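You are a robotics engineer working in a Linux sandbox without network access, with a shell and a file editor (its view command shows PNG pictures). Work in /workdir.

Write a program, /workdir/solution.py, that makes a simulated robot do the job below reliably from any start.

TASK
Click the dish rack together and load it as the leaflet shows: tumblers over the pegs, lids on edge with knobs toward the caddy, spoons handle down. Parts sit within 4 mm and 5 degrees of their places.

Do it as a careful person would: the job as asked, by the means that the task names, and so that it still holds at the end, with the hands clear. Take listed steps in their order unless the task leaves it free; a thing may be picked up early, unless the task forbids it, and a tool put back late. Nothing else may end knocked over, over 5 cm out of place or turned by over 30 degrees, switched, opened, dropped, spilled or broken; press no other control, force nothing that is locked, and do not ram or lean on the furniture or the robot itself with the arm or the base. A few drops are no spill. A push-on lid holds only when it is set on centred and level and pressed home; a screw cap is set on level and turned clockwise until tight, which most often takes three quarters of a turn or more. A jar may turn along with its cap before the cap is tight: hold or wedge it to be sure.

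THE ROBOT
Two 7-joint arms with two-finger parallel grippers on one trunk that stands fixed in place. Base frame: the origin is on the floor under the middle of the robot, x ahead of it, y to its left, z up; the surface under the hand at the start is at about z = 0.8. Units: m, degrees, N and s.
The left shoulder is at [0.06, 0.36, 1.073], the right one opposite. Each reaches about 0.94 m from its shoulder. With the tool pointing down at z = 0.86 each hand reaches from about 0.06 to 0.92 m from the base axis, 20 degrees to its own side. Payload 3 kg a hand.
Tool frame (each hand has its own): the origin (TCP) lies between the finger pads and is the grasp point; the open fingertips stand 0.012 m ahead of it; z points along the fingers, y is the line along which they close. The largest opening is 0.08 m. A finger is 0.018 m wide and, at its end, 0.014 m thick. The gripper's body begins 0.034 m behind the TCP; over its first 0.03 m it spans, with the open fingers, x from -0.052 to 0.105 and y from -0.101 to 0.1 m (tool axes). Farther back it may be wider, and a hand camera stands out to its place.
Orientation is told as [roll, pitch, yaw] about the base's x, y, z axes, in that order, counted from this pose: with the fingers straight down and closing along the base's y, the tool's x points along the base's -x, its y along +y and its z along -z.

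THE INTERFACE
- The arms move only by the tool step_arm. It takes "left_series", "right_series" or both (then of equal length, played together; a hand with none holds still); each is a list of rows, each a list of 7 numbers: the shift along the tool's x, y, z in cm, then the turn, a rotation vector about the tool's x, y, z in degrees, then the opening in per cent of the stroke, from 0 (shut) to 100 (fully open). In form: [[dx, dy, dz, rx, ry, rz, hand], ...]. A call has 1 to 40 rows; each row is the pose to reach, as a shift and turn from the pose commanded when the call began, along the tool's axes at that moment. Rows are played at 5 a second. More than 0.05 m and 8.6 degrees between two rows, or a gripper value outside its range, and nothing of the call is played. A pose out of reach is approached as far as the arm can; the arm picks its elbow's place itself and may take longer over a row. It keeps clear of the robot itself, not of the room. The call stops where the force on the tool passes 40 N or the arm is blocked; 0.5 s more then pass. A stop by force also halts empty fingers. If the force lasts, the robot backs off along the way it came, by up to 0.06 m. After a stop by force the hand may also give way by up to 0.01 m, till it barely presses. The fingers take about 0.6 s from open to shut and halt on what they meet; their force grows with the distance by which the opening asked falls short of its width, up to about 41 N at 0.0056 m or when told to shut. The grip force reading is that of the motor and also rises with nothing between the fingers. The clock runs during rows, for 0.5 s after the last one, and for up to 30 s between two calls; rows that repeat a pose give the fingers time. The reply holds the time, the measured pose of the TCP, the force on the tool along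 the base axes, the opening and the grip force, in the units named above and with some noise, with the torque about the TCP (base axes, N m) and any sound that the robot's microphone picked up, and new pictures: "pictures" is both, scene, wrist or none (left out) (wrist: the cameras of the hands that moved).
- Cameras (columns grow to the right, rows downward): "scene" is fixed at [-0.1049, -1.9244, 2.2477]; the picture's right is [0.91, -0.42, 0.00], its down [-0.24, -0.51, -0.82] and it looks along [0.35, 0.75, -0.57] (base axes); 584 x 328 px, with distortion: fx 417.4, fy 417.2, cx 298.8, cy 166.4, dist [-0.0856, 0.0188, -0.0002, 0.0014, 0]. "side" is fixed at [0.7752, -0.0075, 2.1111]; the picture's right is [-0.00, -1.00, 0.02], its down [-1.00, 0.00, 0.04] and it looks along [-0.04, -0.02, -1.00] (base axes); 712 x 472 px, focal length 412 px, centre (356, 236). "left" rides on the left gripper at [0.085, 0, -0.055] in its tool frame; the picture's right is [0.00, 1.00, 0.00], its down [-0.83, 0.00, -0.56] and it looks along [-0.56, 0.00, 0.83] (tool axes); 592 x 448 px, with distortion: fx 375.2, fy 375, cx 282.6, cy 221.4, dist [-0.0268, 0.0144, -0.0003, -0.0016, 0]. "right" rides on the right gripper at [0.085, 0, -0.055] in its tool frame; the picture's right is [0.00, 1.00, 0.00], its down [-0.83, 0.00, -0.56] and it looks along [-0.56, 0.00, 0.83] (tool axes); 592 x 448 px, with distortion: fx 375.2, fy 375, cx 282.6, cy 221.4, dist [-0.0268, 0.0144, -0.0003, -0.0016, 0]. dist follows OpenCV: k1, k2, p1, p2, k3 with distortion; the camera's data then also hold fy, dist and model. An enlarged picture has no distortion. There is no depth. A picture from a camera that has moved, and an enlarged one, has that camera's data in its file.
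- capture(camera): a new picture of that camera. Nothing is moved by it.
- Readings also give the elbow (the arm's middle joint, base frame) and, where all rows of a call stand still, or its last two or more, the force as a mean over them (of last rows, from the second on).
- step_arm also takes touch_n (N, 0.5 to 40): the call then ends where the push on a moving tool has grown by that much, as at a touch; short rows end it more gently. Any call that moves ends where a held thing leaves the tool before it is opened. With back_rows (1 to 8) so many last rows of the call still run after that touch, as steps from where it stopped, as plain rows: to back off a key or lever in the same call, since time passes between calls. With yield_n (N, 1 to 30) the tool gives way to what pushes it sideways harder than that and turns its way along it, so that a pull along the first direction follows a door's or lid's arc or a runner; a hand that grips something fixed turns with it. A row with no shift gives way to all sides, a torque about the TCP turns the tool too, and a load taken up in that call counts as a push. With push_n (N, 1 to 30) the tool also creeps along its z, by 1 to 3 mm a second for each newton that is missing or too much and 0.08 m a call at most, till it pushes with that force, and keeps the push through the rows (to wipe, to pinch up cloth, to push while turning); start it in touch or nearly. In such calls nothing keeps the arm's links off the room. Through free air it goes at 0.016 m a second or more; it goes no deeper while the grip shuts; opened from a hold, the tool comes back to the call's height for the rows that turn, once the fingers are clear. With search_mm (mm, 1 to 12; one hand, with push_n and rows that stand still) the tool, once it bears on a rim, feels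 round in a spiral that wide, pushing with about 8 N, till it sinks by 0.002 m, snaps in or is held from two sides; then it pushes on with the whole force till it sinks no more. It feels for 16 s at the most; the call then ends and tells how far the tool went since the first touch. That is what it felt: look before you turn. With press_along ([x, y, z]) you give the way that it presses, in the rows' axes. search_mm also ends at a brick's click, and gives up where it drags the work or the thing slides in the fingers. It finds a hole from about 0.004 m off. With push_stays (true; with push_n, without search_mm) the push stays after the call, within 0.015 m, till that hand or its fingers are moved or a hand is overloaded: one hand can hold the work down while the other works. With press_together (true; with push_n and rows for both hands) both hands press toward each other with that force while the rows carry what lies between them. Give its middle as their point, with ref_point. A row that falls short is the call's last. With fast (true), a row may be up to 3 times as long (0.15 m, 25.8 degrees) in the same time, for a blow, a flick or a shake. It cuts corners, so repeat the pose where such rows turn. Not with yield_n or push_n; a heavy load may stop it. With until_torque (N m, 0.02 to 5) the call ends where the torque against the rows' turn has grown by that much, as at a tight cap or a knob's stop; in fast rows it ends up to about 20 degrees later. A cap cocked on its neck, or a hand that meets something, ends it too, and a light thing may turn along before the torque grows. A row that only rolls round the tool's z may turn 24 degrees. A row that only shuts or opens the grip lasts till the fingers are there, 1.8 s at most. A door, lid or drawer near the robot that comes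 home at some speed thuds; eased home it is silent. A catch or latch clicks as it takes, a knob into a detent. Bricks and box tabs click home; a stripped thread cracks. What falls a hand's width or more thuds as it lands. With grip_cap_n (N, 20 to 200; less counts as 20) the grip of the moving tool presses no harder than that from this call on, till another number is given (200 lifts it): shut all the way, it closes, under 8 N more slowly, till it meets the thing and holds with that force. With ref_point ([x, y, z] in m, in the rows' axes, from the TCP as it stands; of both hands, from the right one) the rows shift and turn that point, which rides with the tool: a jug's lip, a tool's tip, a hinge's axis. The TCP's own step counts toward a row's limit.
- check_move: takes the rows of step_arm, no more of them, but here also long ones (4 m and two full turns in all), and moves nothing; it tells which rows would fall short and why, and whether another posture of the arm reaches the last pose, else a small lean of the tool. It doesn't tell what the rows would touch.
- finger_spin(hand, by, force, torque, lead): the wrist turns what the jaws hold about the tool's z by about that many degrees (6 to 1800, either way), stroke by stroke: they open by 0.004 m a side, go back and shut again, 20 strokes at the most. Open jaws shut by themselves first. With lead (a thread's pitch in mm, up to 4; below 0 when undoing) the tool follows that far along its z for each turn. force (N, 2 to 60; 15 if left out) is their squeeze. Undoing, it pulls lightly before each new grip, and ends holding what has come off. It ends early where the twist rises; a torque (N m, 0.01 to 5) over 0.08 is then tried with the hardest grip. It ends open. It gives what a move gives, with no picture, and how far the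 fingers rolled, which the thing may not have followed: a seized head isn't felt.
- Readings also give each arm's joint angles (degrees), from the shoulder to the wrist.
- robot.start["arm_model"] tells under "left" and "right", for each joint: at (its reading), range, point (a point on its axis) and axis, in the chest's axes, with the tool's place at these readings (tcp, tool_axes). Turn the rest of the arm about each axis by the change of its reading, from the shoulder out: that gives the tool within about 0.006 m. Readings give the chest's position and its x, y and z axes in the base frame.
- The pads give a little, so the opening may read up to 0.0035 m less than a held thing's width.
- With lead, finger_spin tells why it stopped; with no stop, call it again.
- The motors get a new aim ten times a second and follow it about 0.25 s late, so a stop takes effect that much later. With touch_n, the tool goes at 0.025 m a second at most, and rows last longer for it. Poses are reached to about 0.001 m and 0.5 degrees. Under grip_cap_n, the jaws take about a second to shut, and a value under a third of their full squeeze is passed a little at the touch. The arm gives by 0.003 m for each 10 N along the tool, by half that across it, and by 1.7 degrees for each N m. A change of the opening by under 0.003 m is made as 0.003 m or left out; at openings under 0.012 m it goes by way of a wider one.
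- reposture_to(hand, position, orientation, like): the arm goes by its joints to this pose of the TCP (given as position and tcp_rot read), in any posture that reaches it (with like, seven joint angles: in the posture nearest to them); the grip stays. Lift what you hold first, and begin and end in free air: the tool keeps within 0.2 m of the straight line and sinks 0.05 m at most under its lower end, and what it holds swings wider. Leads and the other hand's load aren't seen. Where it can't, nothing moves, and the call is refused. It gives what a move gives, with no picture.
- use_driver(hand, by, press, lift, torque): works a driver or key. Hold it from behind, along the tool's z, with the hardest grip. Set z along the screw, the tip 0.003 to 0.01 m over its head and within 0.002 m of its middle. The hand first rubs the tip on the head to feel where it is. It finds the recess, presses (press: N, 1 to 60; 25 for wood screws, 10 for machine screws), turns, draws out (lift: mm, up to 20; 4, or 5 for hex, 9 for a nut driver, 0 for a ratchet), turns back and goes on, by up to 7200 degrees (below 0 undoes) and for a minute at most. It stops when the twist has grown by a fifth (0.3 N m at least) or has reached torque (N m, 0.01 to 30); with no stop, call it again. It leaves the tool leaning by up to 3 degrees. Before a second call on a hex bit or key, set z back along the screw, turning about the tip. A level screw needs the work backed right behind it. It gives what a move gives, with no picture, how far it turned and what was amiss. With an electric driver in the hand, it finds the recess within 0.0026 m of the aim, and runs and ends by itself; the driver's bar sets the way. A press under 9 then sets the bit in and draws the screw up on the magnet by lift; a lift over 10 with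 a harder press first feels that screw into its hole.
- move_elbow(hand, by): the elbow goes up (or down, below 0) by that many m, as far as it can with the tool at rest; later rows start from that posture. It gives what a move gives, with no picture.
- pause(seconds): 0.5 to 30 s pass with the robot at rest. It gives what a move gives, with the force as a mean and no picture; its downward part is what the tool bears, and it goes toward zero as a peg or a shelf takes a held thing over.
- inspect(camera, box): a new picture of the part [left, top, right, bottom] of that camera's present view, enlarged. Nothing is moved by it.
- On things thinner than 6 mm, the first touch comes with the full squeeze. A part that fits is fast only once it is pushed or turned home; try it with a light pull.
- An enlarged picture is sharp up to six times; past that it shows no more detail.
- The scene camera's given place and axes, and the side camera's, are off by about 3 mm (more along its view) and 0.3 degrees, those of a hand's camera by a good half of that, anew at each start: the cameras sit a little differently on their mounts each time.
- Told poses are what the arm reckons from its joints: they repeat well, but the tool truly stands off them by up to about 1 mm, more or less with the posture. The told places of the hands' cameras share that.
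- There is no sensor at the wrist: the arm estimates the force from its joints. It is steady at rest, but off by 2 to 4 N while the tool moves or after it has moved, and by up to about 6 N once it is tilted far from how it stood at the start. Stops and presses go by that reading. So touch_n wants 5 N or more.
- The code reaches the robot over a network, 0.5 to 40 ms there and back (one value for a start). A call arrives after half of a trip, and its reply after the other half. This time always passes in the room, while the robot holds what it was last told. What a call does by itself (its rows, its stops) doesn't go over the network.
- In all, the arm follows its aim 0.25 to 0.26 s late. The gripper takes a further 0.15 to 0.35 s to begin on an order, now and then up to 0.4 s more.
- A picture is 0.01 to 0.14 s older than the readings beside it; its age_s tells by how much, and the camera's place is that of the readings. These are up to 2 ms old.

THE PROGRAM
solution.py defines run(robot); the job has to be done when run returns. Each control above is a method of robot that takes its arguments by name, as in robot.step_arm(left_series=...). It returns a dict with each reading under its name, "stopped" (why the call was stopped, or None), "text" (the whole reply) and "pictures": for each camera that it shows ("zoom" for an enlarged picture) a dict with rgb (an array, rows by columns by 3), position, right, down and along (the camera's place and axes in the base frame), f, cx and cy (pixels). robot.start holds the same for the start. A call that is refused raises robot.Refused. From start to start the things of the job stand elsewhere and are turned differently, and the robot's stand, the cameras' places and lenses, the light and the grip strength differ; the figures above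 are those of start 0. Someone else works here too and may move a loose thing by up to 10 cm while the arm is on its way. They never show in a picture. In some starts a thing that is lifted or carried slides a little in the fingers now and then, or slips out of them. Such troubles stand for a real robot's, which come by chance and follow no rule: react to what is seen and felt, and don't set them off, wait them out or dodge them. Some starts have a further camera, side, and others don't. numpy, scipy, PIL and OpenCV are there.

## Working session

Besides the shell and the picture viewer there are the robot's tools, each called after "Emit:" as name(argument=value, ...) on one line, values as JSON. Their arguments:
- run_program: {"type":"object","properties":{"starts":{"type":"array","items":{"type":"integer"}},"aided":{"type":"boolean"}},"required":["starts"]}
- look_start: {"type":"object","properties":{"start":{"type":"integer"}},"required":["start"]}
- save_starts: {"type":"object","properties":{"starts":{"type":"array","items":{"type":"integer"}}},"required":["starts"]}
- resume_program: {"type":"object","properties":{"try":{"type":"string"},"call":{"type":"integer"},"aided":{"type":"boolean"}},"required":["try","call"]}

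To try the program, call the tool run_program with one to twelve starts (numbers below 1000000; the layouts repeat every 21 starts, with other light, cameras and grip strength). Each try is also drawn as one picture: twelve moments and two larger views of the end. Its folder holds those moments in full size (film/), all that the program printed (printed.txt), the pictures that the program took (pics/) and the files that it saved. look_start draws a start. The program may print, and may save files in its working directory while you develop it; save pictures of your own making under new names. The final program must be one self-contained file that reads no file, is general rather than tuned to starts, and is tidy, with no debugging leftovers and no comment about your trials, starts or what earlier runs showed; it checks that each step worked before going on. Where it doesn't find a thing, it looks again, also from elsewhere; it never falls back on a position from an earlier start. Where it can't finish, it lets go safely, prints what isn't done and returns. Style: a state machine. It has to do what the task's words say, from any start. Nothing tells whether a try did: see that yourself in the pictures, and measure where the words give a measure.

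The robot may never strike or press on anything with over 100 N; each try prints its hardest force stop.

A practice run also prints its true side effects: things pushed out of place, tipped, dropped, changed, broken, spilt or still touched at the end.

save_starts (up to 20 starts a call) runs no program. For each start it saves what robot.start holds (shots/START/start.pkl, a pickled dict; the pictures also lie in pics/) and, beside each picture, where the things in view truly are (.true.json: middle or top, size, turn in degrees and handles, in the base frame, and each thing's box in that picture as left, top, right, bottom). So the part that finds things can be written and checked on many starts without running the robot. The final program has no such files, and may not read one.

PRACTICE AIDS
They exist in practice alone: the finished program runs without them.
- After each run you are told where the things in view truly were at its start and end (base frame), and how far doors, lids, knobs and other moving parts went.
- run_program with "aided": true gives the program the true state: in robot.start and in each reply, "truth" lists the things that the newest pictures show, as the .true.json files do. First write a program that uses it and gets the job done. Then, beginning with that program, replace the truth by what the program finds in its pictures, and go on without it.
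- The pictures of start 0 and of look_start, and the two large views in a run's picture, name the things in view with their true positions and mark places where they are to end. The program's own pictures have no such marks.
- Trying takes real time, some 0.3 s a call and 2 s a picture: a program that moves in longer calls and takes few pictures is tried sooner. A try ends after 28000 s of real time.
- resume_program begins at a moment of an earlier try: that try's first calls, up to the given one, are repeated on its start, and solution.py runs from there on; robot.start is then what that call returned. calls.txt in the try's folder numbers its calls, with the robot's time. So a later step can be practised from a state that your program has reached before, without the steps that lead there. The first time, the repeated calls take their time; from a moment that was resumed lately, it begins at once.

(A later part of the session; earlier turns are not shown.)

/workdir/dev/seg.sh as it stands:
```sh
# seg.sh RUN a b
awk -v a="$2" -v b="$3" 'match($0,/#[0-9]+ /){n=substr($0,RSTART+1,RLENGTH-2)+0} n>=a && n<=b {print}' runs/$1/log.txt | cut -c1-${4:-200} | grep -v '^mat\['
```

Emit:
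run_program(starts=[210,213,215,217,219,221,222,223,225,226,227,228], aided=true)

```text
start 210: the program ran to its end; ended at 1175 s after 778 calls; force stops 0; side effects: none; picture: runs/040_start210/film.png
truly, at the start (base frame, m): rack base middle [0.881, 0.0, 0.829], turned -80.0 degrees; small tumbler middle [0.47, -0.372, 0.844], turned -93.0 degrees; small tumbler middle [0.465, -0.477, 0.844], turned -93.0 degrees; small tumbler middle [0.46, -0.581, 0.844], turned -93.0 degrees; small tumbler middle [0.564, -0.376, 0.844], turned -93.0 degrees; small tumbler middle [0.56, -0.481, 0.844], turned -93.0 degrees; small tumbler middle [0.555, -0.586, 0.844], turned -93.0 degrees; rack basket middle [0.877, 0.356, 0.837], turned -93.0 degrees; large washed lid middle [0.859, -0.404, 0.823], turned -93.0 degrees; large washed lid middle [0.85, -0.589, 0.823], turned -93.0 degrees; small washed lid middle [0.691, -0.431, 0.823], turned -83.0 degrees; small washed lid middle [0.686, -0.593, 0.823], turned 11.0 degrees; spoon caddy middle [0.5, 0.463, 0.842], turned 51.0 degrees; red-handled spoon middle [0.528, 0.023, 0.805], turned 96.0 degrees; red-handled spoon middle [0.484, -0.047, 0.805], turned 91.0 degrees; red-handled spoon middle [0.545, -0.102, 0.805], turned 94.0 degrees
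truly, at the end (base frame, m): rack base middle [0.76, -0.011, 0.829], turned -4.0 degrees; small tumbler middle [0.808, -0.014, 0.854], turned -35.0 degrees; small tumbler middle [0.719, 0.093, 0.854], turned -83.0 degrees; small tumbler middle [0.705, -0.108, 0.854], turned 24.0 degrees; small tumbler middle [0.814, 0.085, 0.854], turned 11.0 degrees; small tumbler middle [0.802, -0.113, 0.854], turned -21.0 degrees; small tumbler middle [0.712, -0.009, 0.854], turned 23.0 degrees; rack basket middle [0.761, -0.011, 0.979], turned 177.0 degrees; large washed lid middle [0.768, 0.113, 1.04], turned 176.0 degrees; large washed lid middle [0.765, 0.043, 1.04], turned 175.0 degrees; small washed lid middle [0.76, -0.025, 1.023], turned 175.0 degrees; small washed lid middle [0.756, -0.095, 1.023], turned -4.0 degrees; spoon caddy middle [0.751, -0.166, 1.003], turned -4.0 degrees; red-handled spoon middle [0.713, -0.163, 1.045], turned 177.0 degrees; red-handled spoon middle [0.752, -0.165, 1.045], turned 177.0 degrees; red-handled spoon middle [0.831, -0.171, 1.045], turned 177.0 degrees
survey 1 missing []
#58 end panel 1 grasp: the panel has left the hand
survey 2 missing []
#220 tumbler 3 approach: the tumbler is no longer where it was
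survey 3 missing []
#264 tumbler 3 grasp: the tumbler has left the hand
survey 4 missing []
  #699 heard: thud stopped (left hand): the held thing left
#699 spoon 5 carry: the spoon has left the hand
survey 5 missing []
The rack is clicked together and loaded.
calls 768 sim 1175.2 real 1820

start 213: the program ran to its end; ended at 981 s after 631 calls; force stops 0; side effects: none; picture: runs/040_start213/film.png
truly, at the start (base frame, m): rack base middle [0.797, -0.098, 0.829], turned -163.0 degrees; small tumbler middle [0.467, -0.405, 0.844], turned -91.0 degrees; small tumbler middle [0.464, -0.51, 0.844], turned -91.0 degrees; small tumbler middle [0.461, -0.615, 0.844], turned -91.0 degrees; small tumbler middle [0.562, -0.408, 0.844], turned -91.0 degrees; small tumbler middle [0.559, -0.513, 0.844], turned -91.0 degrees; small tumbler middle [0.556, -0.618, 0.844], turned -91.0 degrees; rack basket middle [0.726, 0.358, 0.837], turned 177.0 degrees; large washed lid middle [0.856, -0.43, 0.823], turned -91.0 degrees; large washed lid middle [0.851, -0.615, 0.823], turned -91.0 degrees; small washed lid middle [0.686, -0.431, 0.823], turned -91.0 degrees; small washed lid middle [0.682, -0.596, 0.823], turned -91.0 degrees; spoon caddy middle [0.517, 0.431, 0.842], turned -63.0 degrees; red-handled spoon middle [0.5, 0.044, 0.805], turned 92.0 degrees; red-handled spoon middle [0.526, -0.021, 0.805], turned 100.0 degrees; red-handled spoon middle [0.516, -0.099, 0.805], turned 99.0 degrees
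truly, at the end (base frame, m): rack base middle [0.762, -0.101, 0.829], turned 180.0 degrees; small tumbler middle [0.809, -0.1, 0.854], turned -3.0 degrees; small tumbler middle [0.714, 0.0, 0.854], turned -77.0 degrees; small tumbler middle [0.712, -0.201, 0.854], turned 12.0 degrees; small tumbler middle [0.81, -0.002, 0.854], turned -152.0 degrees; small tumbler middle [0.809, -0.201, 0.854], turned -3.0 degrees; small tumbler middle [0.714, -0.1, 0.854], turned -81.0 degrees; rack basket middle [0.762, -0.101, 0.979], turned 180.0 degrees; large washed lid middle [0.763, 0.023, 1.04], turned 180.0 degrees; large washed lid middle [0.762, -0.047, 1.04], turned 179.0 degrees; small washed lid middle [0.762, -0.116, 1.023], turned 179.0 degrees; small washed lid middle [0.762, -0.186, 1.023], turned 174.0 degrees; spoon caddy middle [0.762, -0.257, 1.003], turned 180.0 degrees; red-handled spoon middle [0.682, -0.256, 1.045], turned 180.0 degrees; red-handled spoon middle [0.719, -0.255, 1.045], turned -180.0 degrees; red-handled spoon middle [0.761, -0.256, 1.045], turned -180.0 degrees
survey 1 missing []
#474 spoon 2 grasp: the spoon has left the hand
survey 2 missing []
The rack is clicked together and loaded.
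calls 628 sim 981.0 real 1707

start 215: the program ran to its end; ended at 1018 s after 642 calls; force stops 0; side effects: none; picture: runs/040_start215/film.png
truly, at the start (base frame, m): rack base middle [0.813, -0.056, 0.829], turned -79.0 degrees; small tumbler middle [0.463, -0.438, 0.844], turned -87.0 degrees; small tumbler middle [0.468, -0.543, 0.844], turned -87.0 degrees; small tumbler middle [0.473, -0.648, 0.844], turned -87.0 degrees; small tumbler middle [0.557, -0.433, 0.844], turned -87.0 degrees; small tumbler middle [0.563, -0.538, 0.844], turned -87.0 degrees; small tumbler middle [0.568, -0.643, 0.844], turned -87.0 degrees; rack basket middle [0.944, 0.342, 0.837], turned -57.0 degrees; large washed lid middle [0.848, -0.325, 0.822], turned 7.0 degrees; large washed lid middle [0.867, -0.663, 0.823], turned -171.0 degrees; small washed lid middle [0.683, -0.447, 0.823], turned -87.0 degrees; small washed lid middle [0.675, -0.626, 0.823], turned -175.0 degrees; spoon caddy middle [0.494, 0.451, 0.842], turned 52.0 degrees; red-handled spoon middle [0.495, 0.025, 0.805], turned 98.0 degrees; red-handled spoon middle [0.52, -0.048, 0.805], turned 94.0 degrees; red-handled spoon middle [0.507, -0.115, 0.805], turned 88.0 degrees
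truly, at the end (base frame, m): rack base middle [0.768, -0.049, 0.829], turned 180.0 degrees; small tumbler middle [0.816, -0.049, 0.854], turned 17.0 degrees; small tumbler middle [0.721, 0.052, 0.854], turned -73.0 degrees; small tumbler middle [0.72, -0.148, 0.854], turned 18.0 degrees; small tumbler middle [0.817, 0.05, 0.854], turned -163.0 degrees; small tumbler middle [0.816, -0.149, 0.854], turned -13.0 degrees; small tumbler middle [0.721, -0.048, 0.854], turned -60.0 degrees; rack basket middle [0.768, -0.049, 0.979], turned 180.0 degrees; large washed lid middle [0.769, 0.074, 1.04], turned 162.0 degrees; large washed lid middle [0.769, 0.005, 1.04], turned -179.0 degrees; small washed lid middle [0.768, -0.064, 1.023], turned 176.0 degrees; small washed lid middle [0.768, -0.134, 1.023], turned 180.0 degrees; spoon caddy middle [0.768, -0.204, 1.003], turned 0.0 degrees; red-handled spoon middle [0.688, -0.203, 1.045], turned -180.0 degrees; red-handled spoon middle [0.728, -0.203, 1.045], turned -179.0 degrees; red-handled spoon middle [0.768, -0.204, 1.045], turned -180.0 degrees
survey 1 missing []
#465 spoon 1 align: the spoon isn't seen where it should be
survey 2 missing []
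The rack is clicked together and loaded.
calls 640 sim 1017.8 real 1839

start 217: the program ran to its end; ended at 1277 s after 794 calls; force stops 0; side effects: none; picture: runs/040_start217/film.png
truly, at the start (base frame, m): rack base middle [0.881, -0.051, 0.829], turned 87.0 degrees; small tumbler middle [0.469, -0.415, 0.844], turned -88.0 degrees; small tumbler middle [0.473, -0.52, 0.844], turned -88.0 degrees; small tumbler middle [0.477, -0.625, 0.844], turned -88.0 degrees; small tumbler middle [0.564, -0.411, 0.844], turned -88.0 degrees; small tumbler middle [0.568, -0.516, 0.844], turned -88.0 degrees; small tumbler middle [0.572, -0.621, 0.844], turned -88.0 degrees; rack basket middle [0.844, 0.265, 0.837], turned 104.0 degrees; large washed lid middle [0.86, -0.415, 0.823], turned -88.0 degrees; large washed lid middle [0.867, -0.6, 0.823], turned -88.0 degrees; small washed lid middle [0.69, -0.427, 0.823], turned -88.0 degrees; small washed lid middle [0.696, -0.592, 0.823], turned -88.0 degrees; spoon caddy middle [0.506, 0.419, 0.842], turned -63.0 degrees; red-handled spoon middle [0.512, 0.03, 0.805], turned 90.0 degrees; red-handled spoon middle [0.52, -0.027, 0.805], turned 84.0 degrees; red-handled spoon middle [0.543, -0.098, 0.805], turned 100.0 degrees
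truly, at the end (base frame, m): rack base middle [0.769, -0.093, 0.829], turned 8.0 degrees; small tumbler middle [0.817, -0.086, 0.854], turned 12.0 degrees; small tumbler middle [0.708, 0.001, 0.854], turned -94.0 degrees; small tumbler middle [0.736, -0.197, 0.854], turned -47.0 degrees; small tumbler middle [0.804, 0.014, 0.854], turned -154.0 degrees; small tumbler middle [0.831, -0.185, 0.854], turned -6.0 degrees; small tumbler middle [0.721, -0.099, 0.854], turned -54.0 degrees; rack basket middle [0.77, -0.092, 0.979], turned -172.0 degrees; large washed lid middle [0.752, 0.031, 1.04], turned -172.0 degrees; large washed lid middle [0.762, -0.038, 1.04], turned -174.0 degrees; small washed lid middle [0.772, -0.106, 1.023], turned -173.0 degrees; small washed lid middle [0.781, -0.176, 1.023], turned -174.0 degrees; spoon caddy middle [0.79, -0.246, 1.003], turned -172.0 degrees; red-handled spoon middle [0.713, -0.256, 1.045], turned -172.0 degrees; red-handled spoon middle [0.752, -0.251, 1.045], turned -163.0 degrees; red-handled spoon middle [0.791, -0.245, 1.045], turned -172.0 degrees
survey 1 missing []
#123 tumbler 1 grasp: the tumbler has left the hand
survey 2 missing []
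#311 jam tumbler 6
#319 jam tumbler 6
#327 jam tumbler 6
#329 tumbler 6 align: the tumbler has slid too far in the fingers
survey 3 missing []
#397 tumbler 6 align: the tumbler has slid too far in the fingers
survey 4 missing []
The rack is clicked together and loaded.
calls 793 sim 1277.2 real 2018

start 219: the program ran to its end; ended at 1031 s after 659 calls; force stops 0; side effects: none; picture: runs/040_start219/film.png
truly, at the start (base frame, m): rack base middle [0.801, -0.079, 0.829], turned 174.0 degrees; small tumbler middle [0.472, -0.402, 0.844], turned -88.0 degrees; small tumbler middle [0.474, -0.507, 0.844], turned -88.0 degrees; small tumbler middle [0.477, -0.612, 0.844], turned -88.0 degrees; small tumbler middle [0.566, -0.4, 0.844], turned -88.0 degrees; small tumbler middle [0.569, -0.505, 0.844], turned -88.0 degrees; small tumbler middle [0.572, -0.61, 0.844], turned -88.0 degrees; rack basket middle [0.89, 0.345, 0.837], turned -179.0 degrees; large washed lid middle [0.862, -0.407, 0.823], turned -88.0 degrees; large washed lid middle [0.869, -0.666, 0.823], turned -179.0 degrees; small washed lid middle [0.692, -0.381, 0.823], turned -178.0 degrees; small washed lid middle [0.696, -0.581, 0.823], turned -88.0 degrees; spoon caddy middle [0.593, 0.481, 0.842], turned -138.0 degrees; red-handled spoon middle [0.562, 0.023, 0.805], turned 82.0 degrees; red-handled spoon middle [0.52, -0.039, 0.805], turned 88.0 degrees; red-handled spoon middle [0.491, -0.099, 0.805], turned 86.0 degrees
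truly, at the end (base frame, m): rack base middle [0.77, -0.09, 0.829], turned 176.0 degrees; small tumbler middle [0.818, -0.094, 0.854], turned 11.0 degrees; small tumbler middle [0.73, 0.014, 0.854], turned -77.0 degrees; small tumbler middle [0.715, -0.186, 0.854], turned 14.0 degrees; small tumbler middle [0.826, 0.006, 0.854], turned -168.0 degrees; small tumbler middle [0.811, -0.193, 0.854], turned -8.0 degrees; small tumbler middle [0.723, -0.086, 0.854], turned -81.0 degrees; rack basket middle [0.771, -0.09, 0.979], turned 176.0 degrees; large washed lid middle [0.78, 0.033, 1.04], turned 176.0 degrees; large washed lid middle [0.775, -0.037, 1.04], turned 177.0 degrees; small washed lid middle [0.77, -0.105, 1.023], turned -9.0 degrees; small washed lid middle [0.765, -0.175, 1.023], turned 174.0 degrees; spoon caddy middle [0.762, -0.246, 1.003], turned 176.0 degrees; red-handled spoon middle [0.681, -0.24, 1.045], turned 176.0 degrees; red-handled spoon middle [0.722, -0.235, 1.045], turned 176.0 degrees; red-handled spoon middle [0.762, -0.246, 1.045], turned 177.0 degrees
survey 1 missing []
#112 tumbler 1 r4/3 [0.9 3.8 0.7] 0.3 REJECTED
#137 tumbler 1 r6/3 [826.4 9.2 855.1] [825.5 5.4 811.0]
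#197 tumbler 3 grasp: the tumbler has left the hand
survey 2 missing []
The rack is clicked together and loaded.
calls 654 sim 1031.4 real 1838

start 221: the program ran to its end; ended at 894 s after 565 calls; force stops 0; side effects: none; picture: runs/040_start221/film.png
truly, at the start (base frame, m): rack base middle [0.785, -0.135, 0.829], turned -172.0 degrees; small tumbler middle [0.47, -0.467, 0.844], turned -88.0 degrees; small tumbler middle [0.473, -0.572, 0.844], turned -88.0 degrees; small tumbler middle [0.477, -0.677, 0.844], turned -88.0 degrees; small tumbler middle [0.565, -0.464, 0.844], turned -88.0 degrees; small tumbler middle [0.568, -0.569, 0.844], turned -88.0 degrees; small tumbler middle [0.572, -0.674, 0.844], turned -88.0 degrees; rack basket middle [0.899, 0.313, 0.837], turned -84.0 degrees; large washed lid middle [0.86, -0.469, 0.823], turned -88.0 degrees; large washed lid middle [0.866, -0.654, 0.823], turned -88.0 degrees; small washed lid middle [0.687, -0.45, 0.823], turned 70.0 degrees; small washed lid middle [0.689, -0.623, 0.823], turned -102.0 degrees; spoon caddy middle [0.576, 0.383, 0.842], turned -151.0 degrees; red-handled spoon middle [0.525, -0.017, 0.805], turned 101.0 degrees; red-handled spoon middle [0.485, -0.098, 0.805], turned 87.0 degrees; red-handled spoon middle [0.533, -0.154, 0.805], turned 89.0 degrees
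truly, at the end (base frame, m): rack base middle [0.759, -0.1, 0.829], turned 180.0 degrees; small tumbler middle [0.807, -0.1, 0.854], turned 14.0 degrees; small tumbler middle [0.711, 0.0, 0.854], turned -74.0 degrees; small tumbler middle [0.711, -0.202, 0.854], turned 16.0 degrees; small tumbler middle [0.807, -0.001, 0.854], turned -149.0 degrees; small tumbler middle [0.808, -0.201, 0.854], turned -118.0 degrees; small tumbler middle [0.712, -0.1, 0.854], turned -60.0 degrees; rack basket middle [0.759, -0.101, 0.979], turned -180.0 degrees; large washed lid middle [0.759, 0.024, 1.04], turned 180.0 degrees; large washed lid middle [0.759, -0.046, 1.04], turned 180.0 degrees; small washed lid middle [0.76, -0.116, 1.023], turned 0.0 degrees; small washed lid middle [0.76, -0.186, 1.023], turned 176.0 degrees; spoon caddy middle [0.759, -0.256, 1.003], turned 180.0 degrees; red-handled spoon middle [0.681, -0.257, 1.045], turned -180.0 degrees; red-handled spoon middle [0.721, -0.256, 1.045], turned 180.0 degrees; red-handled spoon middle [0.84, -0.256, 1.045], turned -180.0 degrees
survey 1 missing []
The rack is clicked together and loaded.
calls 565 sim 894.5 real 1685

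start 222: the program ran to its end; ended at 1051 s after 655 calls; force stops 0; side effects: none; picture: runs/040_start222/film.png
truly, at the start (base frame, m): rack base middle [0.738, -0.05, 0.829], turned 180.0 degrees; small tumbler middle [0.47, -0.35, 0.844], turned -88.0 degrees; small tumbler middle [0.473, -0.455, 0.844], turned -88.0 degrees; small tumbler middle [0.476, -0.56, 0.844], turned -88.0 degrees; small tumbler middle [0.565, -0.347, 0.844], turned -88.0 degrees; small tumbler middle [0.568, -0.452, 0.844], turned -88.0 degrees; small tumbler middle [0.571, -0.557, 0.844], turned -88.0 degrees; rack basket middle [0.907, 0.381, 0.837], turned -170.0 degrees; large washed lid middle [0.861, -0.354, 0.823], turned -88.0 degrees; large washed lid middle [0.866, -0.539, 0.823], turned -88.0 degrees; small washed lid middle [0.691, -0.364, 0.823], turned -88.0 degrees; small washed lid middle [0.699, -0.605, 0.823], turned 93.0 degrees; spoon caddy middle [0.55, 0.454, 0.842], turned -19.0 degrees; red-handled spoon middle [0.519, 0.115, 0.805], turned 99.0 degrees; red-handled spoon middle [0.52, 0.026, 0.805], turned 84.0 degrees; red-handled spoon middle [0.496, -0.057, 0.805], turned 92.0 degrees
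truly, at the end (base frame, m): rack base middle [0.76, -0.048, 0.829], turned -180.0 degrees; small tumbler middle [0.808, -0.048, 0.854], turned -27.0 degrees; small tumbler middle [0.712, 0.053, 0.854], turned -130.0 degrees; small tumbler middle [0.711, -0.148, 0.854], turned 15.0 degrees; small tumbler middle [0.807, 0.053, 0.854], turned -133.0 degrees; small tumbler middle [0.807, -0.148, 0.854], turned -14.0 degrees; small tumbler middle [0.712, -0.048, 0.854], turned -75.0 degrees; rack basket middle [0.76, -0.048, 0.979], turned -180.0 degrees; large washed lid middle [0.759, 0.075, 1.04], turned -180.0 degrees; large washed lid middle [0.76, 0.006, 1.04], turned 179.0 degrees; small washed lid middle [0.76, -0.063, 1.023], turned 180.0 degrees; small washed lid middle [0.76, -0.133, 1.023], turned -3.0 degrees; spoon caddy middle [0.762, -0.205, 1.003], turned -179.0 degrees; red-handled spoon middle [0.68, -0.205, 1.045], turned -179.0 degrees; red-handled spoon middle [0.72, -0.204, 1.045], turned -179.0 degrees; red-handled spoon middle [0.76, -0.204, 1.045], turned -179.0 degrees
survey 1 missing []
#119 tumbler 1 approach: the tumbler is no longer where it was
survey 2 missing []
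#245 tumbler 4 grasp: the tumbler has left the hand
survey 3 missing []
The rack is clicked together and loaded.
calls 650 sim 1050.7 real 1861

start 223: the program ran to its end; ended at 940 s after 594 calls; force stops 0; side effects: none; picture: runs/040_start223/film.png
truly, at the start (base frame, m): rack base middle [0.756, -0.013, 0.829], turned 6.0 degrees; small tumbler middle [0.453, -0.325, 0.844], turned -88.0 degrees; small tumbler middle [0.456, -0.43, 0.844], turned -88.0 degrees; small tumbler middle [0.46, -0.534, 0.844], turned -88.0 degrees; small tumbler middle [0.548, -0.322, 0.844], turned -88.0 degrees; small tumbler middle [0.551, -0.426, 0.844], turned -88.0 degrees; small tumbler middle [0.555, -0.531, 0.844], turned -88.0 degrees; rack basket middle [0.924, 0.425, 0.837], turned -44.0 degrees; large washed lid middle [0.843, -0.327, 0.823], turned -88.0 degrees; large washed lid middle [0.868, -0.584, 0.823], turned 180.0 degrees; small washed lid middle [0.673, -0.337, 0.823], turned -88.0 degrees; small washed lid middle [0.679, -0.502, 0.823], turned -88.0 degrees; spoon caddy middle [0.424, 0.364, 0.842], turned 93.0 degrees; red-handled spoon middle [0.522, 0.148, 0.805], turned 90.0 degrees; red-handled spoon middle [0.505, 0.091, 0.805], turned 83.0 degrees; red-handled spoon middle [0.495, 0.024, 0.805], turned 94.0 degrees
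truly, at the end (base frame, m): rack base middle [0.76, -0.03, 0.829], turned 0.0 degrees; small tumbler middle [0.809, -0.03, 0.854], turned -31.0 degrees; small tumbler middle [0.713, 0.07, 0.854], turned -1.0 degrees; small tumbler middle [0.712, -0.129, 0.854], turned 15.0 degrees; small tumbler middle [0.809, 0.07, 0.854], turned -164.0 degrees; small tumbler middle [0.809, -0.128, 0.854], turned -12.0 degrees; small tumbler middle [0.713, -0.031, 0.854], turned 17.0 degrees; rack basket middle [0.76, -0.029, 0.979], turned 180.0 degrees; large washed lid middle [0.76, 0.095, 1.04], turned -180.0 degrees; large washed lid middle [0.76, 0.025, 1.04], turned -177.0 degrees; small washed lid middle [0.759, -0.044, 1.023], turned 179.0 degrees; small washed lid middle [0.759, -0.114, 1.023], turned 177.0 degrees; spoon caddy middle [0.759, -0.185, 1.003], turned 0.0 degrees; red-handled spoon middle [0.68, -0.184, 1.045], turned 180.0 degrees; red-handled spoon middle [0.721, -0.177, 1.045], turned 180.0 degrees; red-handled spoon middle [0.76, -0.184, 1.045], turned -180.0 degrees
survey 1 missing []
The rack is clicked together and loaded.
calls 583 sim 940.4 real 1602

start 225: the program ran to its end; ended at 1001 s after 623 calls; force stops 0; side effects: none; picture: runs/040_start225/film.png
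truly, at the start (base frame, m): rack base middle [0.775, -0.187, 0.829], turned -3.0 degrees; small tumbler middle [0.456, -0.512, 0.844], turned -87.0 degrees; small tumbler middle [0.461, -0.617, 0.844], turned -87.0 degrees; small tumbler middle [0.467, -0.722, 0.844], turned -87.0 degrees; small tumbler middle [0.551, -0.507, 0.844], turned -87.0 degrees; small tumbler middle [0.556, -0.612, 0.844], turned -87.0 degrees; small tumbler middle [0.562, -0.716, 0.844], turned -87.0 degrees; rack basket middle [0.839, 0.212, 0.837], turned 66.0 degrees; large washed lid middle [0.846, -0.506, 0.823], turned -87.0 degrees; large washed lid middle [0.856, -0.69, 0.823], turned -87.0 degrees; small washed lid middle [0.676, -0.52, 0.823], turned -87.0 degrees; small washed lid middle [0.685, -0.759, 0.823], turned 116.0 degrees; spoon caddy middle [0.517, 0.322, 0.842], turned -88.0 degrees; red-handled spoon middle [0.497, -0.079, 0.805], turned 83.0 degrees; red-handled spoon middle [0.508, -0.149, 0.805], turned 87.0 degrees; red-handled spoon middle [0.512, -0.2, 0.805], turned 90.0 degrees
truly, at the end (base frame, m): rack base middle [0.761, -0.14, 0.829], turned 0.0 degrees; small tumbler middle [0.81, -0.139, 0.854], turned 4.0 degrees; small tumbler middle [0.713, -0.039, 0.854], turned -73.0 degrees; small tumbler middle [0.714, -0.239, 0.854], turned -42.0 degrees; small tumbler middle [0.809, -0.038, 0.854], turned -149.0 degrees; small tumbler middle [0.81, -0.239, 0.854], turned -116.0 degrees; small tumbler middle [0.713, -0.14, 0.854], turned -59.0 degrees; rack basket middle [0.762, -0.139, 0.979], turned 180.0 degrees; large washed lid middle [0.762, -0.014, 1.04], turned 180.0 degrees; large washed lid middle [0.761, -0.085, 1.04], turned 178.0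 degrees; small washed lid middle [0.762, -0.154, 1.023], turned 176.0 degrees; small washed lid middle [0.761, -0.224, 1.023], turned -176.0 degrees; spoon caddy middle [0.762, -0.294, 1.003], turned -180.0 degrees; red-handled spoon middle [0.681, -0.293, 1.045], turned -180.0 degrees; red-handled spoon middle [0.722, -0.293, 1.045], turned -180.0 degrees; red-handled spoon middle [0.842, -0.293, 1.045], turned 171.0 degrees
survey 1 missing []
#141 tumbler 2 approach: the tumbler is no longer where it was
survey 2 missing []
The rack is clicked together and loaded.
calls 621 sim 1000.8 real 1766

start 226: the program ran to its end; ended at 1000 s after 604 calls; force stops 0; side effects: none; picture: runs/040_start226/film.png
truly, at the start (base frame, m): rack base middle [0.757, -0.117, 0.829], turned -177.0 degrees; small tumbler middle [0.461, -0.404, 0.844], turned -90.0 degrees; small tumbler middle [0.462, -0.509, 0.844], turned -90.0 degrees; small tumbler middle [0.463, -0.614, 0.844], turned -90.0 degrees; small tumbler middle [0.556, -0.404, 0.844], turned -90.0 degrees; small tumbler middle [0.557, -0.509, 0.844], turned -90.0 degrees; small tumbler middle [0.558, -0.614, 0.844], turned -90.0 degrees; rack basket middle [0.906, 0.289, 0.837], turned -4.0 degrees; large washed lid middle [0.852, -0.416, 0.823], turned -90.0 degrees; large washed lid middle [0.853, -0.601, 0.823], turned -90.0 degrees; small washed lid middle [0.682, -0.423, 0.823], turned -90.0 degrees; small washed lid middle [0.683, -0.588, 0.823], turned -90.0 degrees; spoon caddy middle [0.667, 0.406, 0.842], turned -75.0 degrees; red-handled spoon middle [0.492, 0.055, 0.805], turned 88.0 degrees; red-handled spoon middle [0.483, -0.016, 0.805], turned 90.0 degrees; red-handled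 spoon middle [0.536, -0.071, 0.805], turned 85.0 degrees
truly, at the end (base frame, m): rack base middle [0.761, -0.109, 0.829], turned 180.0 degrees; small tumbler middle [0.809, -0.109, 0.854], turned 2.0 degrees; small tumbler middle [0.713, -0.008, 0.854], turned -76.0 degrees; small tumbler middle [0.712, -0.208, 0.854], turned 15.0 degrees; small tumbler middle [0.809, -0.009, 0.854], turned -150.0 degrees; small tumbler middle [0.808, -0.208, 0.854], turned -14.0 degrees; small tumbler middle [0.712, -0.109, 0.854], turned -74.0 degrees; rack basket middle [0.761, -0.108, 0.979], turned -180.0 degrees; large washed lid middle [0.76, 0.016, 1.04], turned 180.0 degrees; large washed lid middle [0.761, -0.054, 1.04], turned 179.0 degrees; small washed lid middle [0.761, -0.123, 1.023], turned 179.0 degrees; small washed lid middle [0.761, -0.193, 1.023], turned 176.0 degrees; spoon caddy middle [0.76, -0.264, 1.003], turned -180.0 degrees; red-handled spoon middle [0.68, -0.263, 1.045], turned -180.0 degrees; red-handled spoon middle [0.72, -0.262, 1.045], turned 180.0 degrees; red-handled spoon middle [0.76, -0.263, 1.045], turned -179.0 degrees
survey 1 missing []
The rack is clicked together and loaded.
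calls 603 sim 1000.4 real 1880

start 227: the program ran to its end; ended at 1568 s after 830 calls; force stops 0; side effects: drain tumbler on the floor; picture: runs/040_start227/film.png
truly, at the start (base frame, m): rack base middle [0.731, -0.092, 0.829], turned 178.0 degrees; small tumbler middle [0.47, -0.387, 0.844], turned -93.0 degrees; small tumbler middle [0.465, -0.492, 0.844], turned -93.0 degrees; small tumbler middle [0.46, -0.597, 0.844], turned -93.0 degrees; small tumbler middle [0.564, -0.392, 0.844], turned -93.0 degrees; small tumbler middle [0.56, -0.496, 0.844], turned -93.0 degrees; small tumbler middle [0.555, -0.601, 0.844], turned -93.0 degrees; rack basket middle [0.869, 0.246, 0.837], turned -96.0 degrees; large washed lid middle [0.858, -0.42, 0.823], turned -93.0 degrees; large washed lid middle [0.85, -0.605, 0.823], turned -93.0 degrees; small washed lid middle [0.688, -0.417, 0.823], turned -93.0 degrees; small washed lid middle [0.681, -0.582, 0.823], turned -93.0 degrees; spoon caddy middle [0.561, 0.446, 0.842], turned -138.0 degrees; red-handled spoon middle [0.49, 0.03, 0.805], turned 78.0 degrees; red-handled spoon middle [0.511, -0.048, 0.805], turned 90.0 degrees; red-handled spoon middle [0.501, -0.104, 0.805], turned 85.0 degrees
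truly, at the end (base frame, m): rack base middle [0.76, -0.088, 0.829], turned -180.0 degrees; small tumbler middle [0.809, -0.088, 0.854], turned -2.0 degrees; small tumbler middle [0.712, 0.011, 0.854], turned -104.0 degrees; small tumbler middle [0.27, -0.655, 0.025], turned 72.0 degrees; small tumbler middle [0.808, 0.012, 0.854], turned -153.0 degrees; small tumbler middle [0.81, -0.188, 0.854], turned -2.0 degrees; small tumbler middle [0.711, -0.089, 0.854], turned -80.0 degrees; rack basket middle [0.869, 0.246, 0.837], turned -96.0 degrees; large washed lid middle [0.858, -0.42, 0.823], turned -93.0 degrees; large washed lid middle [0.85, -0.605, 0.823], turned -93.0 degrees; small washed lid middle [0.688, -0.417, 0.823], turned -93.0 degrees; small washed lid middle [0.681, -0.582, 0.823], turned -93.0 degrees; spoon caddy middle [0.561, 0.446, 0.842], turned -138.0 degrees; red-handled spoon middle [0.49, 0.03, 0.805], turned 78.0 degrees; red-handled spoon middle [0.511, -0.048, 0.805], turned 90.0 degrees; red-handled spoon middle [0.501, -0.104, 0.805], turned 85.0 degrees
survey 1 missing []
#250 tumbler 6 approach: the tumbler is no longer where it was
survey 2 missing []
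#294 tumbler 6 grasp: the tumbler has left the hand
  #296 heard: thud
survey 3 missing []
#330 tumbler 6 HAND r14/12 [864.5 -764.8 873.5] [639.9 124.9 1093.0]
#336 tumbler 6 approach: the tumbler is no longer where it was
survey 4 missing ['tumbler']
survey 5 missing ['tumbler']
survey 6 missing ['tumbler']
survey 7 missing ['tumbler']
survey 8 missing ['tumbler']
survey 9 missing ['tumbler']
survey 10 missing ['tumbler']
survey 11 missing ['tumbler']
survey 12 missing ['tumbler']
survey 13 missing ['tumbler']
survey 14 missing ['tumbler']
survey 15 missing ['tumbler']
survey 16 missing ['tumbler']
survey 17 missing ['tumbler']
survey 18 missing ['tumbler']
Not done: tumbler 6, basket, lid 1, lid 2, lid 3, lid 4, caddy, spoon 1, spoon 2, spoon 3, spoon 4, spoon 5
calls 830 sim 1568.1 real 2597

start 228: the program ran to its end; ended at 991 s after 607 calls; force stops 0; side effects: none; picture: runs/040_start228/film.png
truly, at the start (base frame, m): rack base middle [0.803, -0.114, 0.829], turned 6.0 degrees; small tumbler middle [0.464, -0.414, 0.844], turned -89.0 degrees; small tumbler middle [0.466, -0.519, 0.844], turned -89.0 degrees; small tumbler middle [0.468, -0.624, 0.844], turned -89.0 degrees; small tumbler middle [0.559, -0.412, 0.844], turned -89.0 degrees; small tumbler middle [0.561, -0.517, 0.844], turned -89.0 degrees; small tumbler middle [0.563, -0.622, 0.844], turned -89.0 degrees; rack basket middle [0.888, 0.323, 0.837], turned 28.0 degrees; large washed lid middle [0.854, -0.421, 0.823], turned -89.0 degrees; large washed lid middle [0.865, -0.691, 0.823], turned -168.0 degrees; small washed lid middle [0.684, -0.43, 0.823], turned -89.0 degrees; small washed lid middle [0.692, -0.628, 0.823], turned 4.0 degrees; spoon caddy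 middle [0.534, 0.403, 0.842], turned -12.0 degrees; red-handled spoon middle [0.516, 0.027, 0.805], turned 80.0 degrees; red-handled spoon middle [0.564, -0.043, 0.805], turned 91.0 degrees; red-handled spoon middle [0.522, -0.108, 0.805], turned 88.0 degrees
truly, at the end (base frame, m): rack base middle [0.771, -0.1, 0.829], turned 0.0 degrees; small tumbler middle [0.819, -0.099, 0.854], turned 15.0 degrees; small tumbler middle [0.723, 0.001, 0.854], turned -74.0 degrees; small tumbler middle [0.722, -0.199, 0.854], turned 15.0 degrees; small tumbler middle [0.82, 0.0, 0.854], turned -165.0 degrees; small tumbler middle [0.818, -0.2, 0.854], turned -15.0 degrees; small tumbler middle [0.722, -0.1, 0.854], turned -75.0 degrees; rack basket middle [0.771, -0.1, 0.979], turned 180.0 degrees; large washed lid middle [0.771, 0.024, 1.04], turned -180.0 degrees; large washed lid middle [0.771, -0.046, 1.04], turned -179.0 degrees; small washed lid middle [0.771, -0.115, 1.023], turned 179.0 degrees; small washed lid middle [0.771, -0.185, 1.023], turned 0.0 degrees; spoon caddy middle [0.771, -0.256, 1.003], turned 0.0 degrees; red-handled spoon middle [0.692, -0.257, 1.045], turned -180.0 degrees; red-handled spoon middle [0.733, -0.248, 1.045], turned 180.0 degrees; red-handled spoon middle [0.771, -0.256, 1.045], turned 180.0 degrees
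survey 1 missing []
The rack is clicked together and loaded.
calls 604 sim 991.2 real 1788
```

```bash
cd /workdir && bash dev/seg.sh 040_start227 284 298 210; echo; bash dev/seg.sh 040_start217 296 334 210
```

```text
  #285 t=393.2 r repo p=[0.3216, -0.5791, 1.2487] r=[0.1, -10.1, -40.0] F=[2.5, 0.1, -1.0] w=0.0795
survey 2 missing []
STATE choose tumbler 6
#285 tumbler 6 r0/2 [552.4 -587.8 843.8] [712.3 -189.4 811.0]
STATE approach tumbler 6
  #286 t=402.2 l repo p=[0.372, 0.499, 1.2482] r=[-0.2, -9.8, 23.9] F=[-0.6, 2.0, 0.3] w=0.0799
  #287 t=404.4 r repo p=[0.5525, -0.5876, 0.9711] r=[-0.3, -0.1, -90.8] F=[3.1, 0.3, -0.7] w=0.0795
    fit@288 approach tumbler [0.1 -0.0 0.0] [0.2 0.1 0.1] s=0.66 n=54
    fit@288 approach tumbler [0.1 -0.2 -0.6] [0.6 0.2 0.3] s=0.69 n=55
  #289 t=405.6 r step p=[0.5527, -0.5881, 0.906] r=[0.0, 0.4, -90.8] F=[2.4, 1.4, -2.0] w=0.0736
    fit@290 approach tumbler [0.1 0.2 0.2] [0.4 0.0 0.1] s=0.66 n=54
    fit@290 approach tumbler [0.2 0.3 0.3] [0.8 -0.1 0.1] s=0.69 n=55
  #291 t=407.6 r step p=[0.5525, -0.5881, 0.8701] r=[-0.1, 0.4, -90.8] F=[1.7, 2.8, -1.3] w=0.0736
STATE grasp tumbler 6
  #292 t=409.2 r step p=[0.5525, -0.5881, 0.8702] r=[-0.1, 0.4, -90.8] F=[1.9, 2.4, -1.3] w=0.0469
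  #293 t=409.9 r step p=[0.5523, -0.5881, 0.8804] r=[-0.1, 0.4, -90.8] F=[1.5, -0.5, -2.1] w=0.0469
  #294 t=411.0 r step p=[0.5524, -0.5874, 0.9507] r=[0.1, 0.3, -90.9] F=[2.8, 0.8, -1.9] w=0.029 stopped in row 3 (right hand): the held thing left the tool; the commanded pose is now the measured one
TROUBLE the tumbler has left the hand
STATE recover tumbler 6
  #295 t=412.7 r step p=[0.5524, -0.5874, 0.9505] r=[0.1, 0.3, -90.9] F=[2.6, 0.7, -2.0] w=0.0736
  #296 t=414.4 r step p=[0.5522, -0.5871, 1.0507] r=[0.0, 0.3, -90.8] F=[2.7, -0.3, -1.7] w=0.0736 heard: thud
STATE choose tumbler 6
STATE survey tumbler 6
  #297 t=416.7 r repo p=[0.3211, -0.5794, 1.2486] r=[0.1, -9.9, -39.9] F=[1.9, 0.0, -0.7] w=0.0736
  #298 t=417.4 l repo p=[0.372, 0.499, 1.2482] r=[-0.2, -9.8, 23.9] F=[-0.3, 0.6, 1.3] w=0.0799

  #296 t=432.1 r step p=[0.4734, -0.6331, 0.8637] r=[-1.0, 2.6, -109.2] F=[-1.3, 0.7, -1.0] w=0.0471
  #297 t=432.8 r step p=[0.4733, -0.6332, 0.8737] r=[-1.0, 2.6, -109.3] F=[-1.5, -0.7, -1.2] w=0.0471
  #298 t=434.0 r step p=[0.4737, -0.6339, 0.9444] r=[-1.0, 2.6, -109.3] F=[-1.4, 0.6, -0.7] w=0.0471
STATE carry tumbler 6
  #299 t=436.5 r repo p=[0.5393, -0.5251, 0.9481] r=[-0.8, 1.9, -99.8] F=[-1.6, 0.5, -2.0] w=0.0471
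  #300 t=438.5 r repo p=[0.7264, -0.21, 1.0577] r=[5.2, 10.4, -69.0] F=[-1.2, -0.5, 1.0] w=0.0471
  #301 t=440.2 r repo p=[0.7357, -0.1953, 0.9575] r=[0.0, -0.1, -67.7] F=[-2.2, 0.2, -2.4] w=0.0471
STATE align tumbler 6
  #302 t=443.0 l repo p=[0.4989, 0.0317, 1.0684] r=[0.0, -29.4, -2.0] F=[0.7, 0.7, 0.5] w=0.0801
  #303 t=444.4 l repo p=[0.5404, -0.1239, 1.0081] r=[0.3, -35.6, -20.0] F=[0.9, 2.2, -0.4] w=0.0801
    fit@304 align tumbler [3.3 0.2 -4.8] [-0.4 2.7 0.0] s=0.48 n=45 | base [-0.2 0.8 0.0] [-0.0 0.1 -0.0] s=0.73 n=65
    fit@304 align tumbler [1.5 0.8 -2.9] [1.1 6.2 0.0] s=0.21 n=12 | base [-0.2 1.0 0.1] [-0.0 0.1 -0.0] s=0.72 n=66
    fit@304 align tumbler [3.5 0.1 -5.0] [-0.5 -2.4 0.0] s=0.46 n=44 | base [-0.2 0.8 0.0] [-0.0 0.1 -0.0] s=0.73 n=65
    fit@304 align tumbler [-3.1 2.1 -1.0] [-1.5 5.5 -0.2] s=0.27 n=12 | base [-0.2 1.0 0.3] [-0.0 0.2 -0.0] s=0.72 n=66
    fit@304 align tumbler [5.5 -0.7 -7.2] [-1.3 -8.7 0.1] s=0.56 n=46 | base [-0.2 0.9 0.3] [-0.0 0.2 -0.0] s=0.74 n=68
    fit@304 align tumbler [0.5 -0.1 -0.6] [-0.2 -0.3 -0.0] s=0.58 n=46 | base [-0.2 0.9 0.4] [-0.0 0.2 -0.0] s=0.77 n=70
  #306 t=447.1 r step p=[0.7378, -0.2007, 0.9277] r=[-1.7, -0.8, -67.3] F=[-0.8, 1.2, -0.4] w=0.0471
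    fit@307 align tumbler [0.1 0.6 -0.2] [0.0 -0.2 0.0] s=0.57 n=43 | base [0.2 0.5 0.6] [0.1 0.1 0.2] s=0.78 n=75
    fit@307 align tumbler [2.4 0.2 -0.2] [-0.4 2.0 -0.1] s=0.71 n=59 | base [0.1 0.6 0.3] [0.0 0.1 0.2] s=0.78 n=76
    fit@307 align tumbler [0.0 0.6 -0.0] [0.1 -5.2 0.0] s=0.56 n=43 | base [0.1 0.5 0.6] [0.1 0.1 0.2] s=0.77 n=74
    fit@307 align tumbler [2.5 0.2 -0.2] [-0.4 7.0 -0.1] s=0.71 n=60 | base [0.1 0.6 0.3] [0.0 0.1 0.2] s=0.78 n=76
    fit@307 align tumbler [0.8 0.4 0.1] [0.7 -9.1 -0.1] s=0.41 n=24 | base [0.1 0.6 0.3] [0.0 0.1 0.2] s=0.78 n=75
    fit@307 align tumbler [0.0 0.0 -0.0] [-0.0 0.0 -0.0] s=0.71 n=60 | base [0.1 0.6 0.3] [0.0 0.1 0.2] s=0.78 n=76
  #309 t=449.3 r step p=[0.7399, -0.202, 0.9263] r=[-2.4, 2.0, -67.8] F=[-1.8, -1.0, -2.1] w=0.0471
STATE insert tumbler 6
  #310 t=451.8 r step p=[0.7391, -0.2025, 0.8869] r=[-2.4, 1.8, -67.6] F=[-2.4, 1.7, -5.5] w=0.0471 stopped in row 2 (right hand): the force on the tool changed by as much as was asked; the commanded pose now l
  #311 t=453.2 r step p=[0.7394, -0.204, 0.9499] r=[-2.4, 1.8, -67.7] F=[-0.2, -0.6, -2.2] w=0.0471
#311 jam tumbler 6
STATE align tumbler 6
    fit@312 align tumbler [-0.1 -0.3 -0.3] [-0.1 0.1 -0.0] s=0.73 n=64 | base [-0.1 -2.2 -0.0] [-0.0 0.1 0.0] s=0.77 n=74
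    fit@312 align tumbler [-0.1 -0.3 -0.3] [-0.1 5.1 -0.0] s=0.73 n=64 | base [-0.1 -2.2 -0.1] [-0.0 0.1 0.0] s=0.77 n=74
    fit@312 align tumbler [-1.9 -0.5 -0.9] [-0.3 -2.4 -0.1] s=0.55 n=37 | base [-0.0 -2.2 0.3] [0.0 0.1 0.0] s=0.77 n=73
    fit@312 align tumbler [-0.1 -0.3 -0.4] [-0.1 10.1 -0.0] s=0.73 n=65 | base [-0.1 -2.2 -0.0] [-0.0 0.1 0.0] s=0.78 n=74
    fit@312 align tumbler [1.2 -0.5 0.7] [1.6 -2.4 -0.3] s=0.39 n=26 | base [-0.1 -2.3 -0.1] [0.0 0.1 0.0] s=0.77 n=73
    fit@312 align tumbler [-0.0 -0.0 0.0] [-0.0 0.0 0.0] s=0.73 n=64 | base [-0.1 -2.2 -0.0] [-0.0 0.1 0.0] s=0.77 n=74
  #314 t=455.7 r step p=[0.7395, -0.2045, 0.927] r=[-2.5, 2.2, -67.7] F=[-1.1, -1.6, -1.3] w=0.0471
    fit@315 align tumbler [0.0 -0.1 0.3] [0.2 0.0 -0.0] s=0.70 n=58 | base [-0.3 0.3 0.2] [0.0 0.0 0.1] s=0.81 n=77
    fit@315 align tumbler [0.1 -0.1 0.3] [0.2 5.0 -0.0] s=0.70 n=59 | base [-0.3 0.3 0.2] [0.0 0.0 0.1] s=0.80 n=77
    fit@315 align tumbler [-2.2 0.2 0.2] [0.4 -2.3 0.0] s=0.58 n=44 | base [-0.1 0.2 0.5] [0.1 -0.0 0.0] s=0.81 n=77
    fit@315 align tumbler [0.1 -0.1 0.3] [0.2 10.0 -0.0] s=0.70 n=58 | base [-0.3 0.3 0.2] [0.0 0.0 0.1] s=0.81 n=78
    fit@315 align tumbler [-2.2 0.2 0.3] [0.5 -7.2 0.0] s=0.59 n=45 | base [-0.1 0.2 0.5] [0.1 -0.0 0.0] s=0.80 n=76
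    fit@315 align tumbler [-0.0 0.0 0.0] [0.0 0.0 -0.0] s=0.70 n=58 | base [-0.3 0.3 0.2] [0.0 0.0 0.1] s=0.81 n=78
  #317 t=457.9 r step p=[0.7394, -0.2048, 0.9268] r=[-2.3, 1.8, -67.2] F=[-1.4, -1.8, -0.9] w=0.0471
STATE insert tumbler 6
  #318 t=460.0 r step p=[0.74, -0.2035, 0.8972] r=[-2.1, 2.2, -67.6] F=[-1.7, 1.2, 0.8] w=0.0471 stopped in row 2 (right hand): the force on the tool changed by as much as was asked; the commanded pose now lies
  #319 t=461.1 r step p=[0.7404, -0.2046, 0.9504] r=[-2.1, 2.3, -67.7] F=[-0.6, -2.2, -3.0] w=0.0471
#319 jam tumbler 6
STATE align tumbler 6
    fit@320 align tumbler [-0.1 0.1 0.2] [-0.1 -0.0 0.0] s=0.73 n=64 | base [0.2 -1.1 -0.2] [0.0 0.0 0.0] s=0.78 n=73
    fit@320 align tumbler [-0.1 0.1 0.2] [-0.1 5.0 0.0] s=0.73 n=65 | base [0.2 -1.1 -0.2] [0.0 0.0 0.0] s=0.77 n=73
    fit@320 align tumbler [-1.9 0.0 -0.4] [-0.1 -2.6 -0.0] s=0.53 n=37 | base [0.2 -1.1 0.1] [0.0 0.1 0.1] s=0.78 n=75
    fit@320 align tumbler [-0.1 0.1 0.2] [-0.1 10.0 0.0] s=0.73 n=64 | base [0.2 -1.1 -0.2] [0.0 0.0 0.0] s=0.78 n=73
    fit@320 align tumbler [0.3 -0.1 0.8] [1.5 -4.0 -0.2] s=0.36 n=24 | base [0.2 -1.1 -0.2] [0.0 0.0 0.0] s=0.76 n=72
    fit@320 align tumbler [-0.0 -0.0 0.0] [-0.0 0.0 0.0] s=0.73 n=64 | base [0.2 -1.1 -0.2] [0.0 0.0 0.1] s=0.77 n=73
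  #322 t=463.8 r step p=[0.7396, -0.2038, 0.9269] r=[-2.5, 2.1, -67.1] F=[-0.8, -1.0, -0.1] w=0.0471
    fit@323 align tumbler [0.2 -0.3 -0.3] [0.1 -0.1 -0.0] s=0.69 n=58 | base [0.1 0.1 0.1] [-0.0 -0.0 0.0] s=0.79 n=74
    fit@323 align tumbler [0.2 -0.3 -0.3] [0.1 4.9 -0.0] s=0.69 n=58 | base [0.1 0.1 0.1] [-0.0 -0.0 0.0] s=0.79 n=75
    fit@323 align tumbler [-1.7 -0.0 -0.7] [0.3 -2.5 -0.1] s=0.54 n=39 | base [0.3 0.0 0.6] [0.0 -0.0 0.0] s=0.81 n=76
    fit@323 align tumbler [0.3 -0.3 -0.4] [0.1 9.9 -0.0] s=0.69 n=58 | base [0.1 0.1 0.1] [-0.0 -0.0 0.0] s=0.80 n=75
    fit@323 align tumbler [-1.8 0.0 -0.6] [0.3 -7.5 -0.1] s=0.54 n=39 | base [0.3 0.0 0.5] [0.0 -0.0 0.0] s=0.81 n=77
    fit@323 align tumbler [-0.0 0.0 0.0] [0.0 0.0 0.0] s=0.69 n=57 | base [0.1 0.1 0.1] [-0.0 -0.0 0.0] s=0.79 n=75
  #325 t=466.1 r step p=[0.7402, -0.2047, 0.9267] r=[-2.5, 2.1, -67.7] F=[-0.2, -1.7, -1.4] w=0.0471
STATE insert tumbler 6
  #326 t=467.7 r step p=[0.741, -0.2049, 0.9087] r=[-2.5, 2.0, -67.7] F=[0.2, 1.1, -1.9] w=0.0471 stopped in row 1 (right hand): the force on the tool changed by as much as was asked; the commanded pose now lie
  #327 t=468.8 r step p=[0.7407, -0.2053, 0.9503] r=[-2.5, 2.1, -67.7] F=[0.1, -0.4, -2.1] w=0.0471
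#327 jam tumbler 6
STATE align tumbler 6
    fit@328 align tumbler [0.0 0.2 0.0] [-0.1 0.1 0.1] s=0.72 n=64 | base [0.2 -0.2 -0.1] [0.0 0.0 -0.1] s=0.77 n=74
    fit@328 align tumbler [0.0 0.2 0.0] [-0.1 5.1 0.0] s=0.72 n=64 | base [0.2 -0.2 -0.1] [0.0 0.0 -0.1] s=0.77 n=75
    fit@328 align tumbler [-1.8 0.1 -0.5] [-0.2 -2.4 -0.1] s=0.54 n=38 | base [0.2 -0.3 0.1] [0.1 0.1 -0.0] s=0.78 n=75
    fit@328 align tumbler [0.0 0.2 0.0] [-0.1 10.1 0.0] s=0.73 n=64 | base [0.2 -0.2 -0.1] [0.0 0.0 -0.1] s=0.77 n=75
    fit@328 align tumbler [1.3 -0.1 1.0] [1.7 -2.5 -0.2] s=0.37 n=25 | base [0.2 -0.3 -0.1] [0.0 0.0 -0.1] s=0.77 n=73
    fit@328 align tumbler [-0.0 -0.0 0.0] [-0.0 0.0 0.0] s=0.72 n=64 | base [0.2 -0.2 -0.1] [0.0 0.0 -0.1] s=0.77 n=74
TROUBLE the tumbler has slid too far in the fingers
STATE recover tumbler 6
  #330 t=472.2 l repo p=[0.4988, 0.0322, 1.1117] r=[0.0, -29.4, -1.8] F=[1.3, 1.7, -0.5] w=0.0801
  #331 t=474.6 l repo p=[0.372, 0.4995, 1.249] r=[-0.1, -10.2, 24.1] F=[0.4, 1.1, 0.5] w=0.0801
STATE carry tumbler 6
  #332 t=476.1 r repo p=[0.7411, -0.2056, 1.0396] r=[-2.1, 1.9, -67.7] F=[0.3, 0.0, -2.6] w=0.0471
  #333 t=478.6 r repo p=[0.4762, -0.6252, 0.9512] r=[0.1, 0.1, -108.7] F=[-0.4, -0.9, -0.4] w=0.0471
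STATE set_down tumbler 6
    fit@334 set_down tumbler [0.1 0.1 0.1] [0.0 0.2 -0.0] s=0.60 n=52
    fit@334 set_down tumbler [0.1 0.1 0.1] [0.0 5.2 -0.0] s=0.60 n=51
    fit@334 set_down tumbler [-1.3 -0.2 -1.1] [-0.3 -2.7 0.0] s=0.50 n=41
    fit@334 set_down tumbler [0.1 0.1 0.1] [0.0 10.1 -0.0] s=0.54 n=48
    fit@334 set_down tumbler [-1.5 -0.1 -0.8] [-0.2 -7.6 -0.0] s=0.49 n=40
    fit@334 set_down tumbler [-0.0 0.0 0.0] [-0.0 -0.0 -0.1] s=0.60 n=51
```

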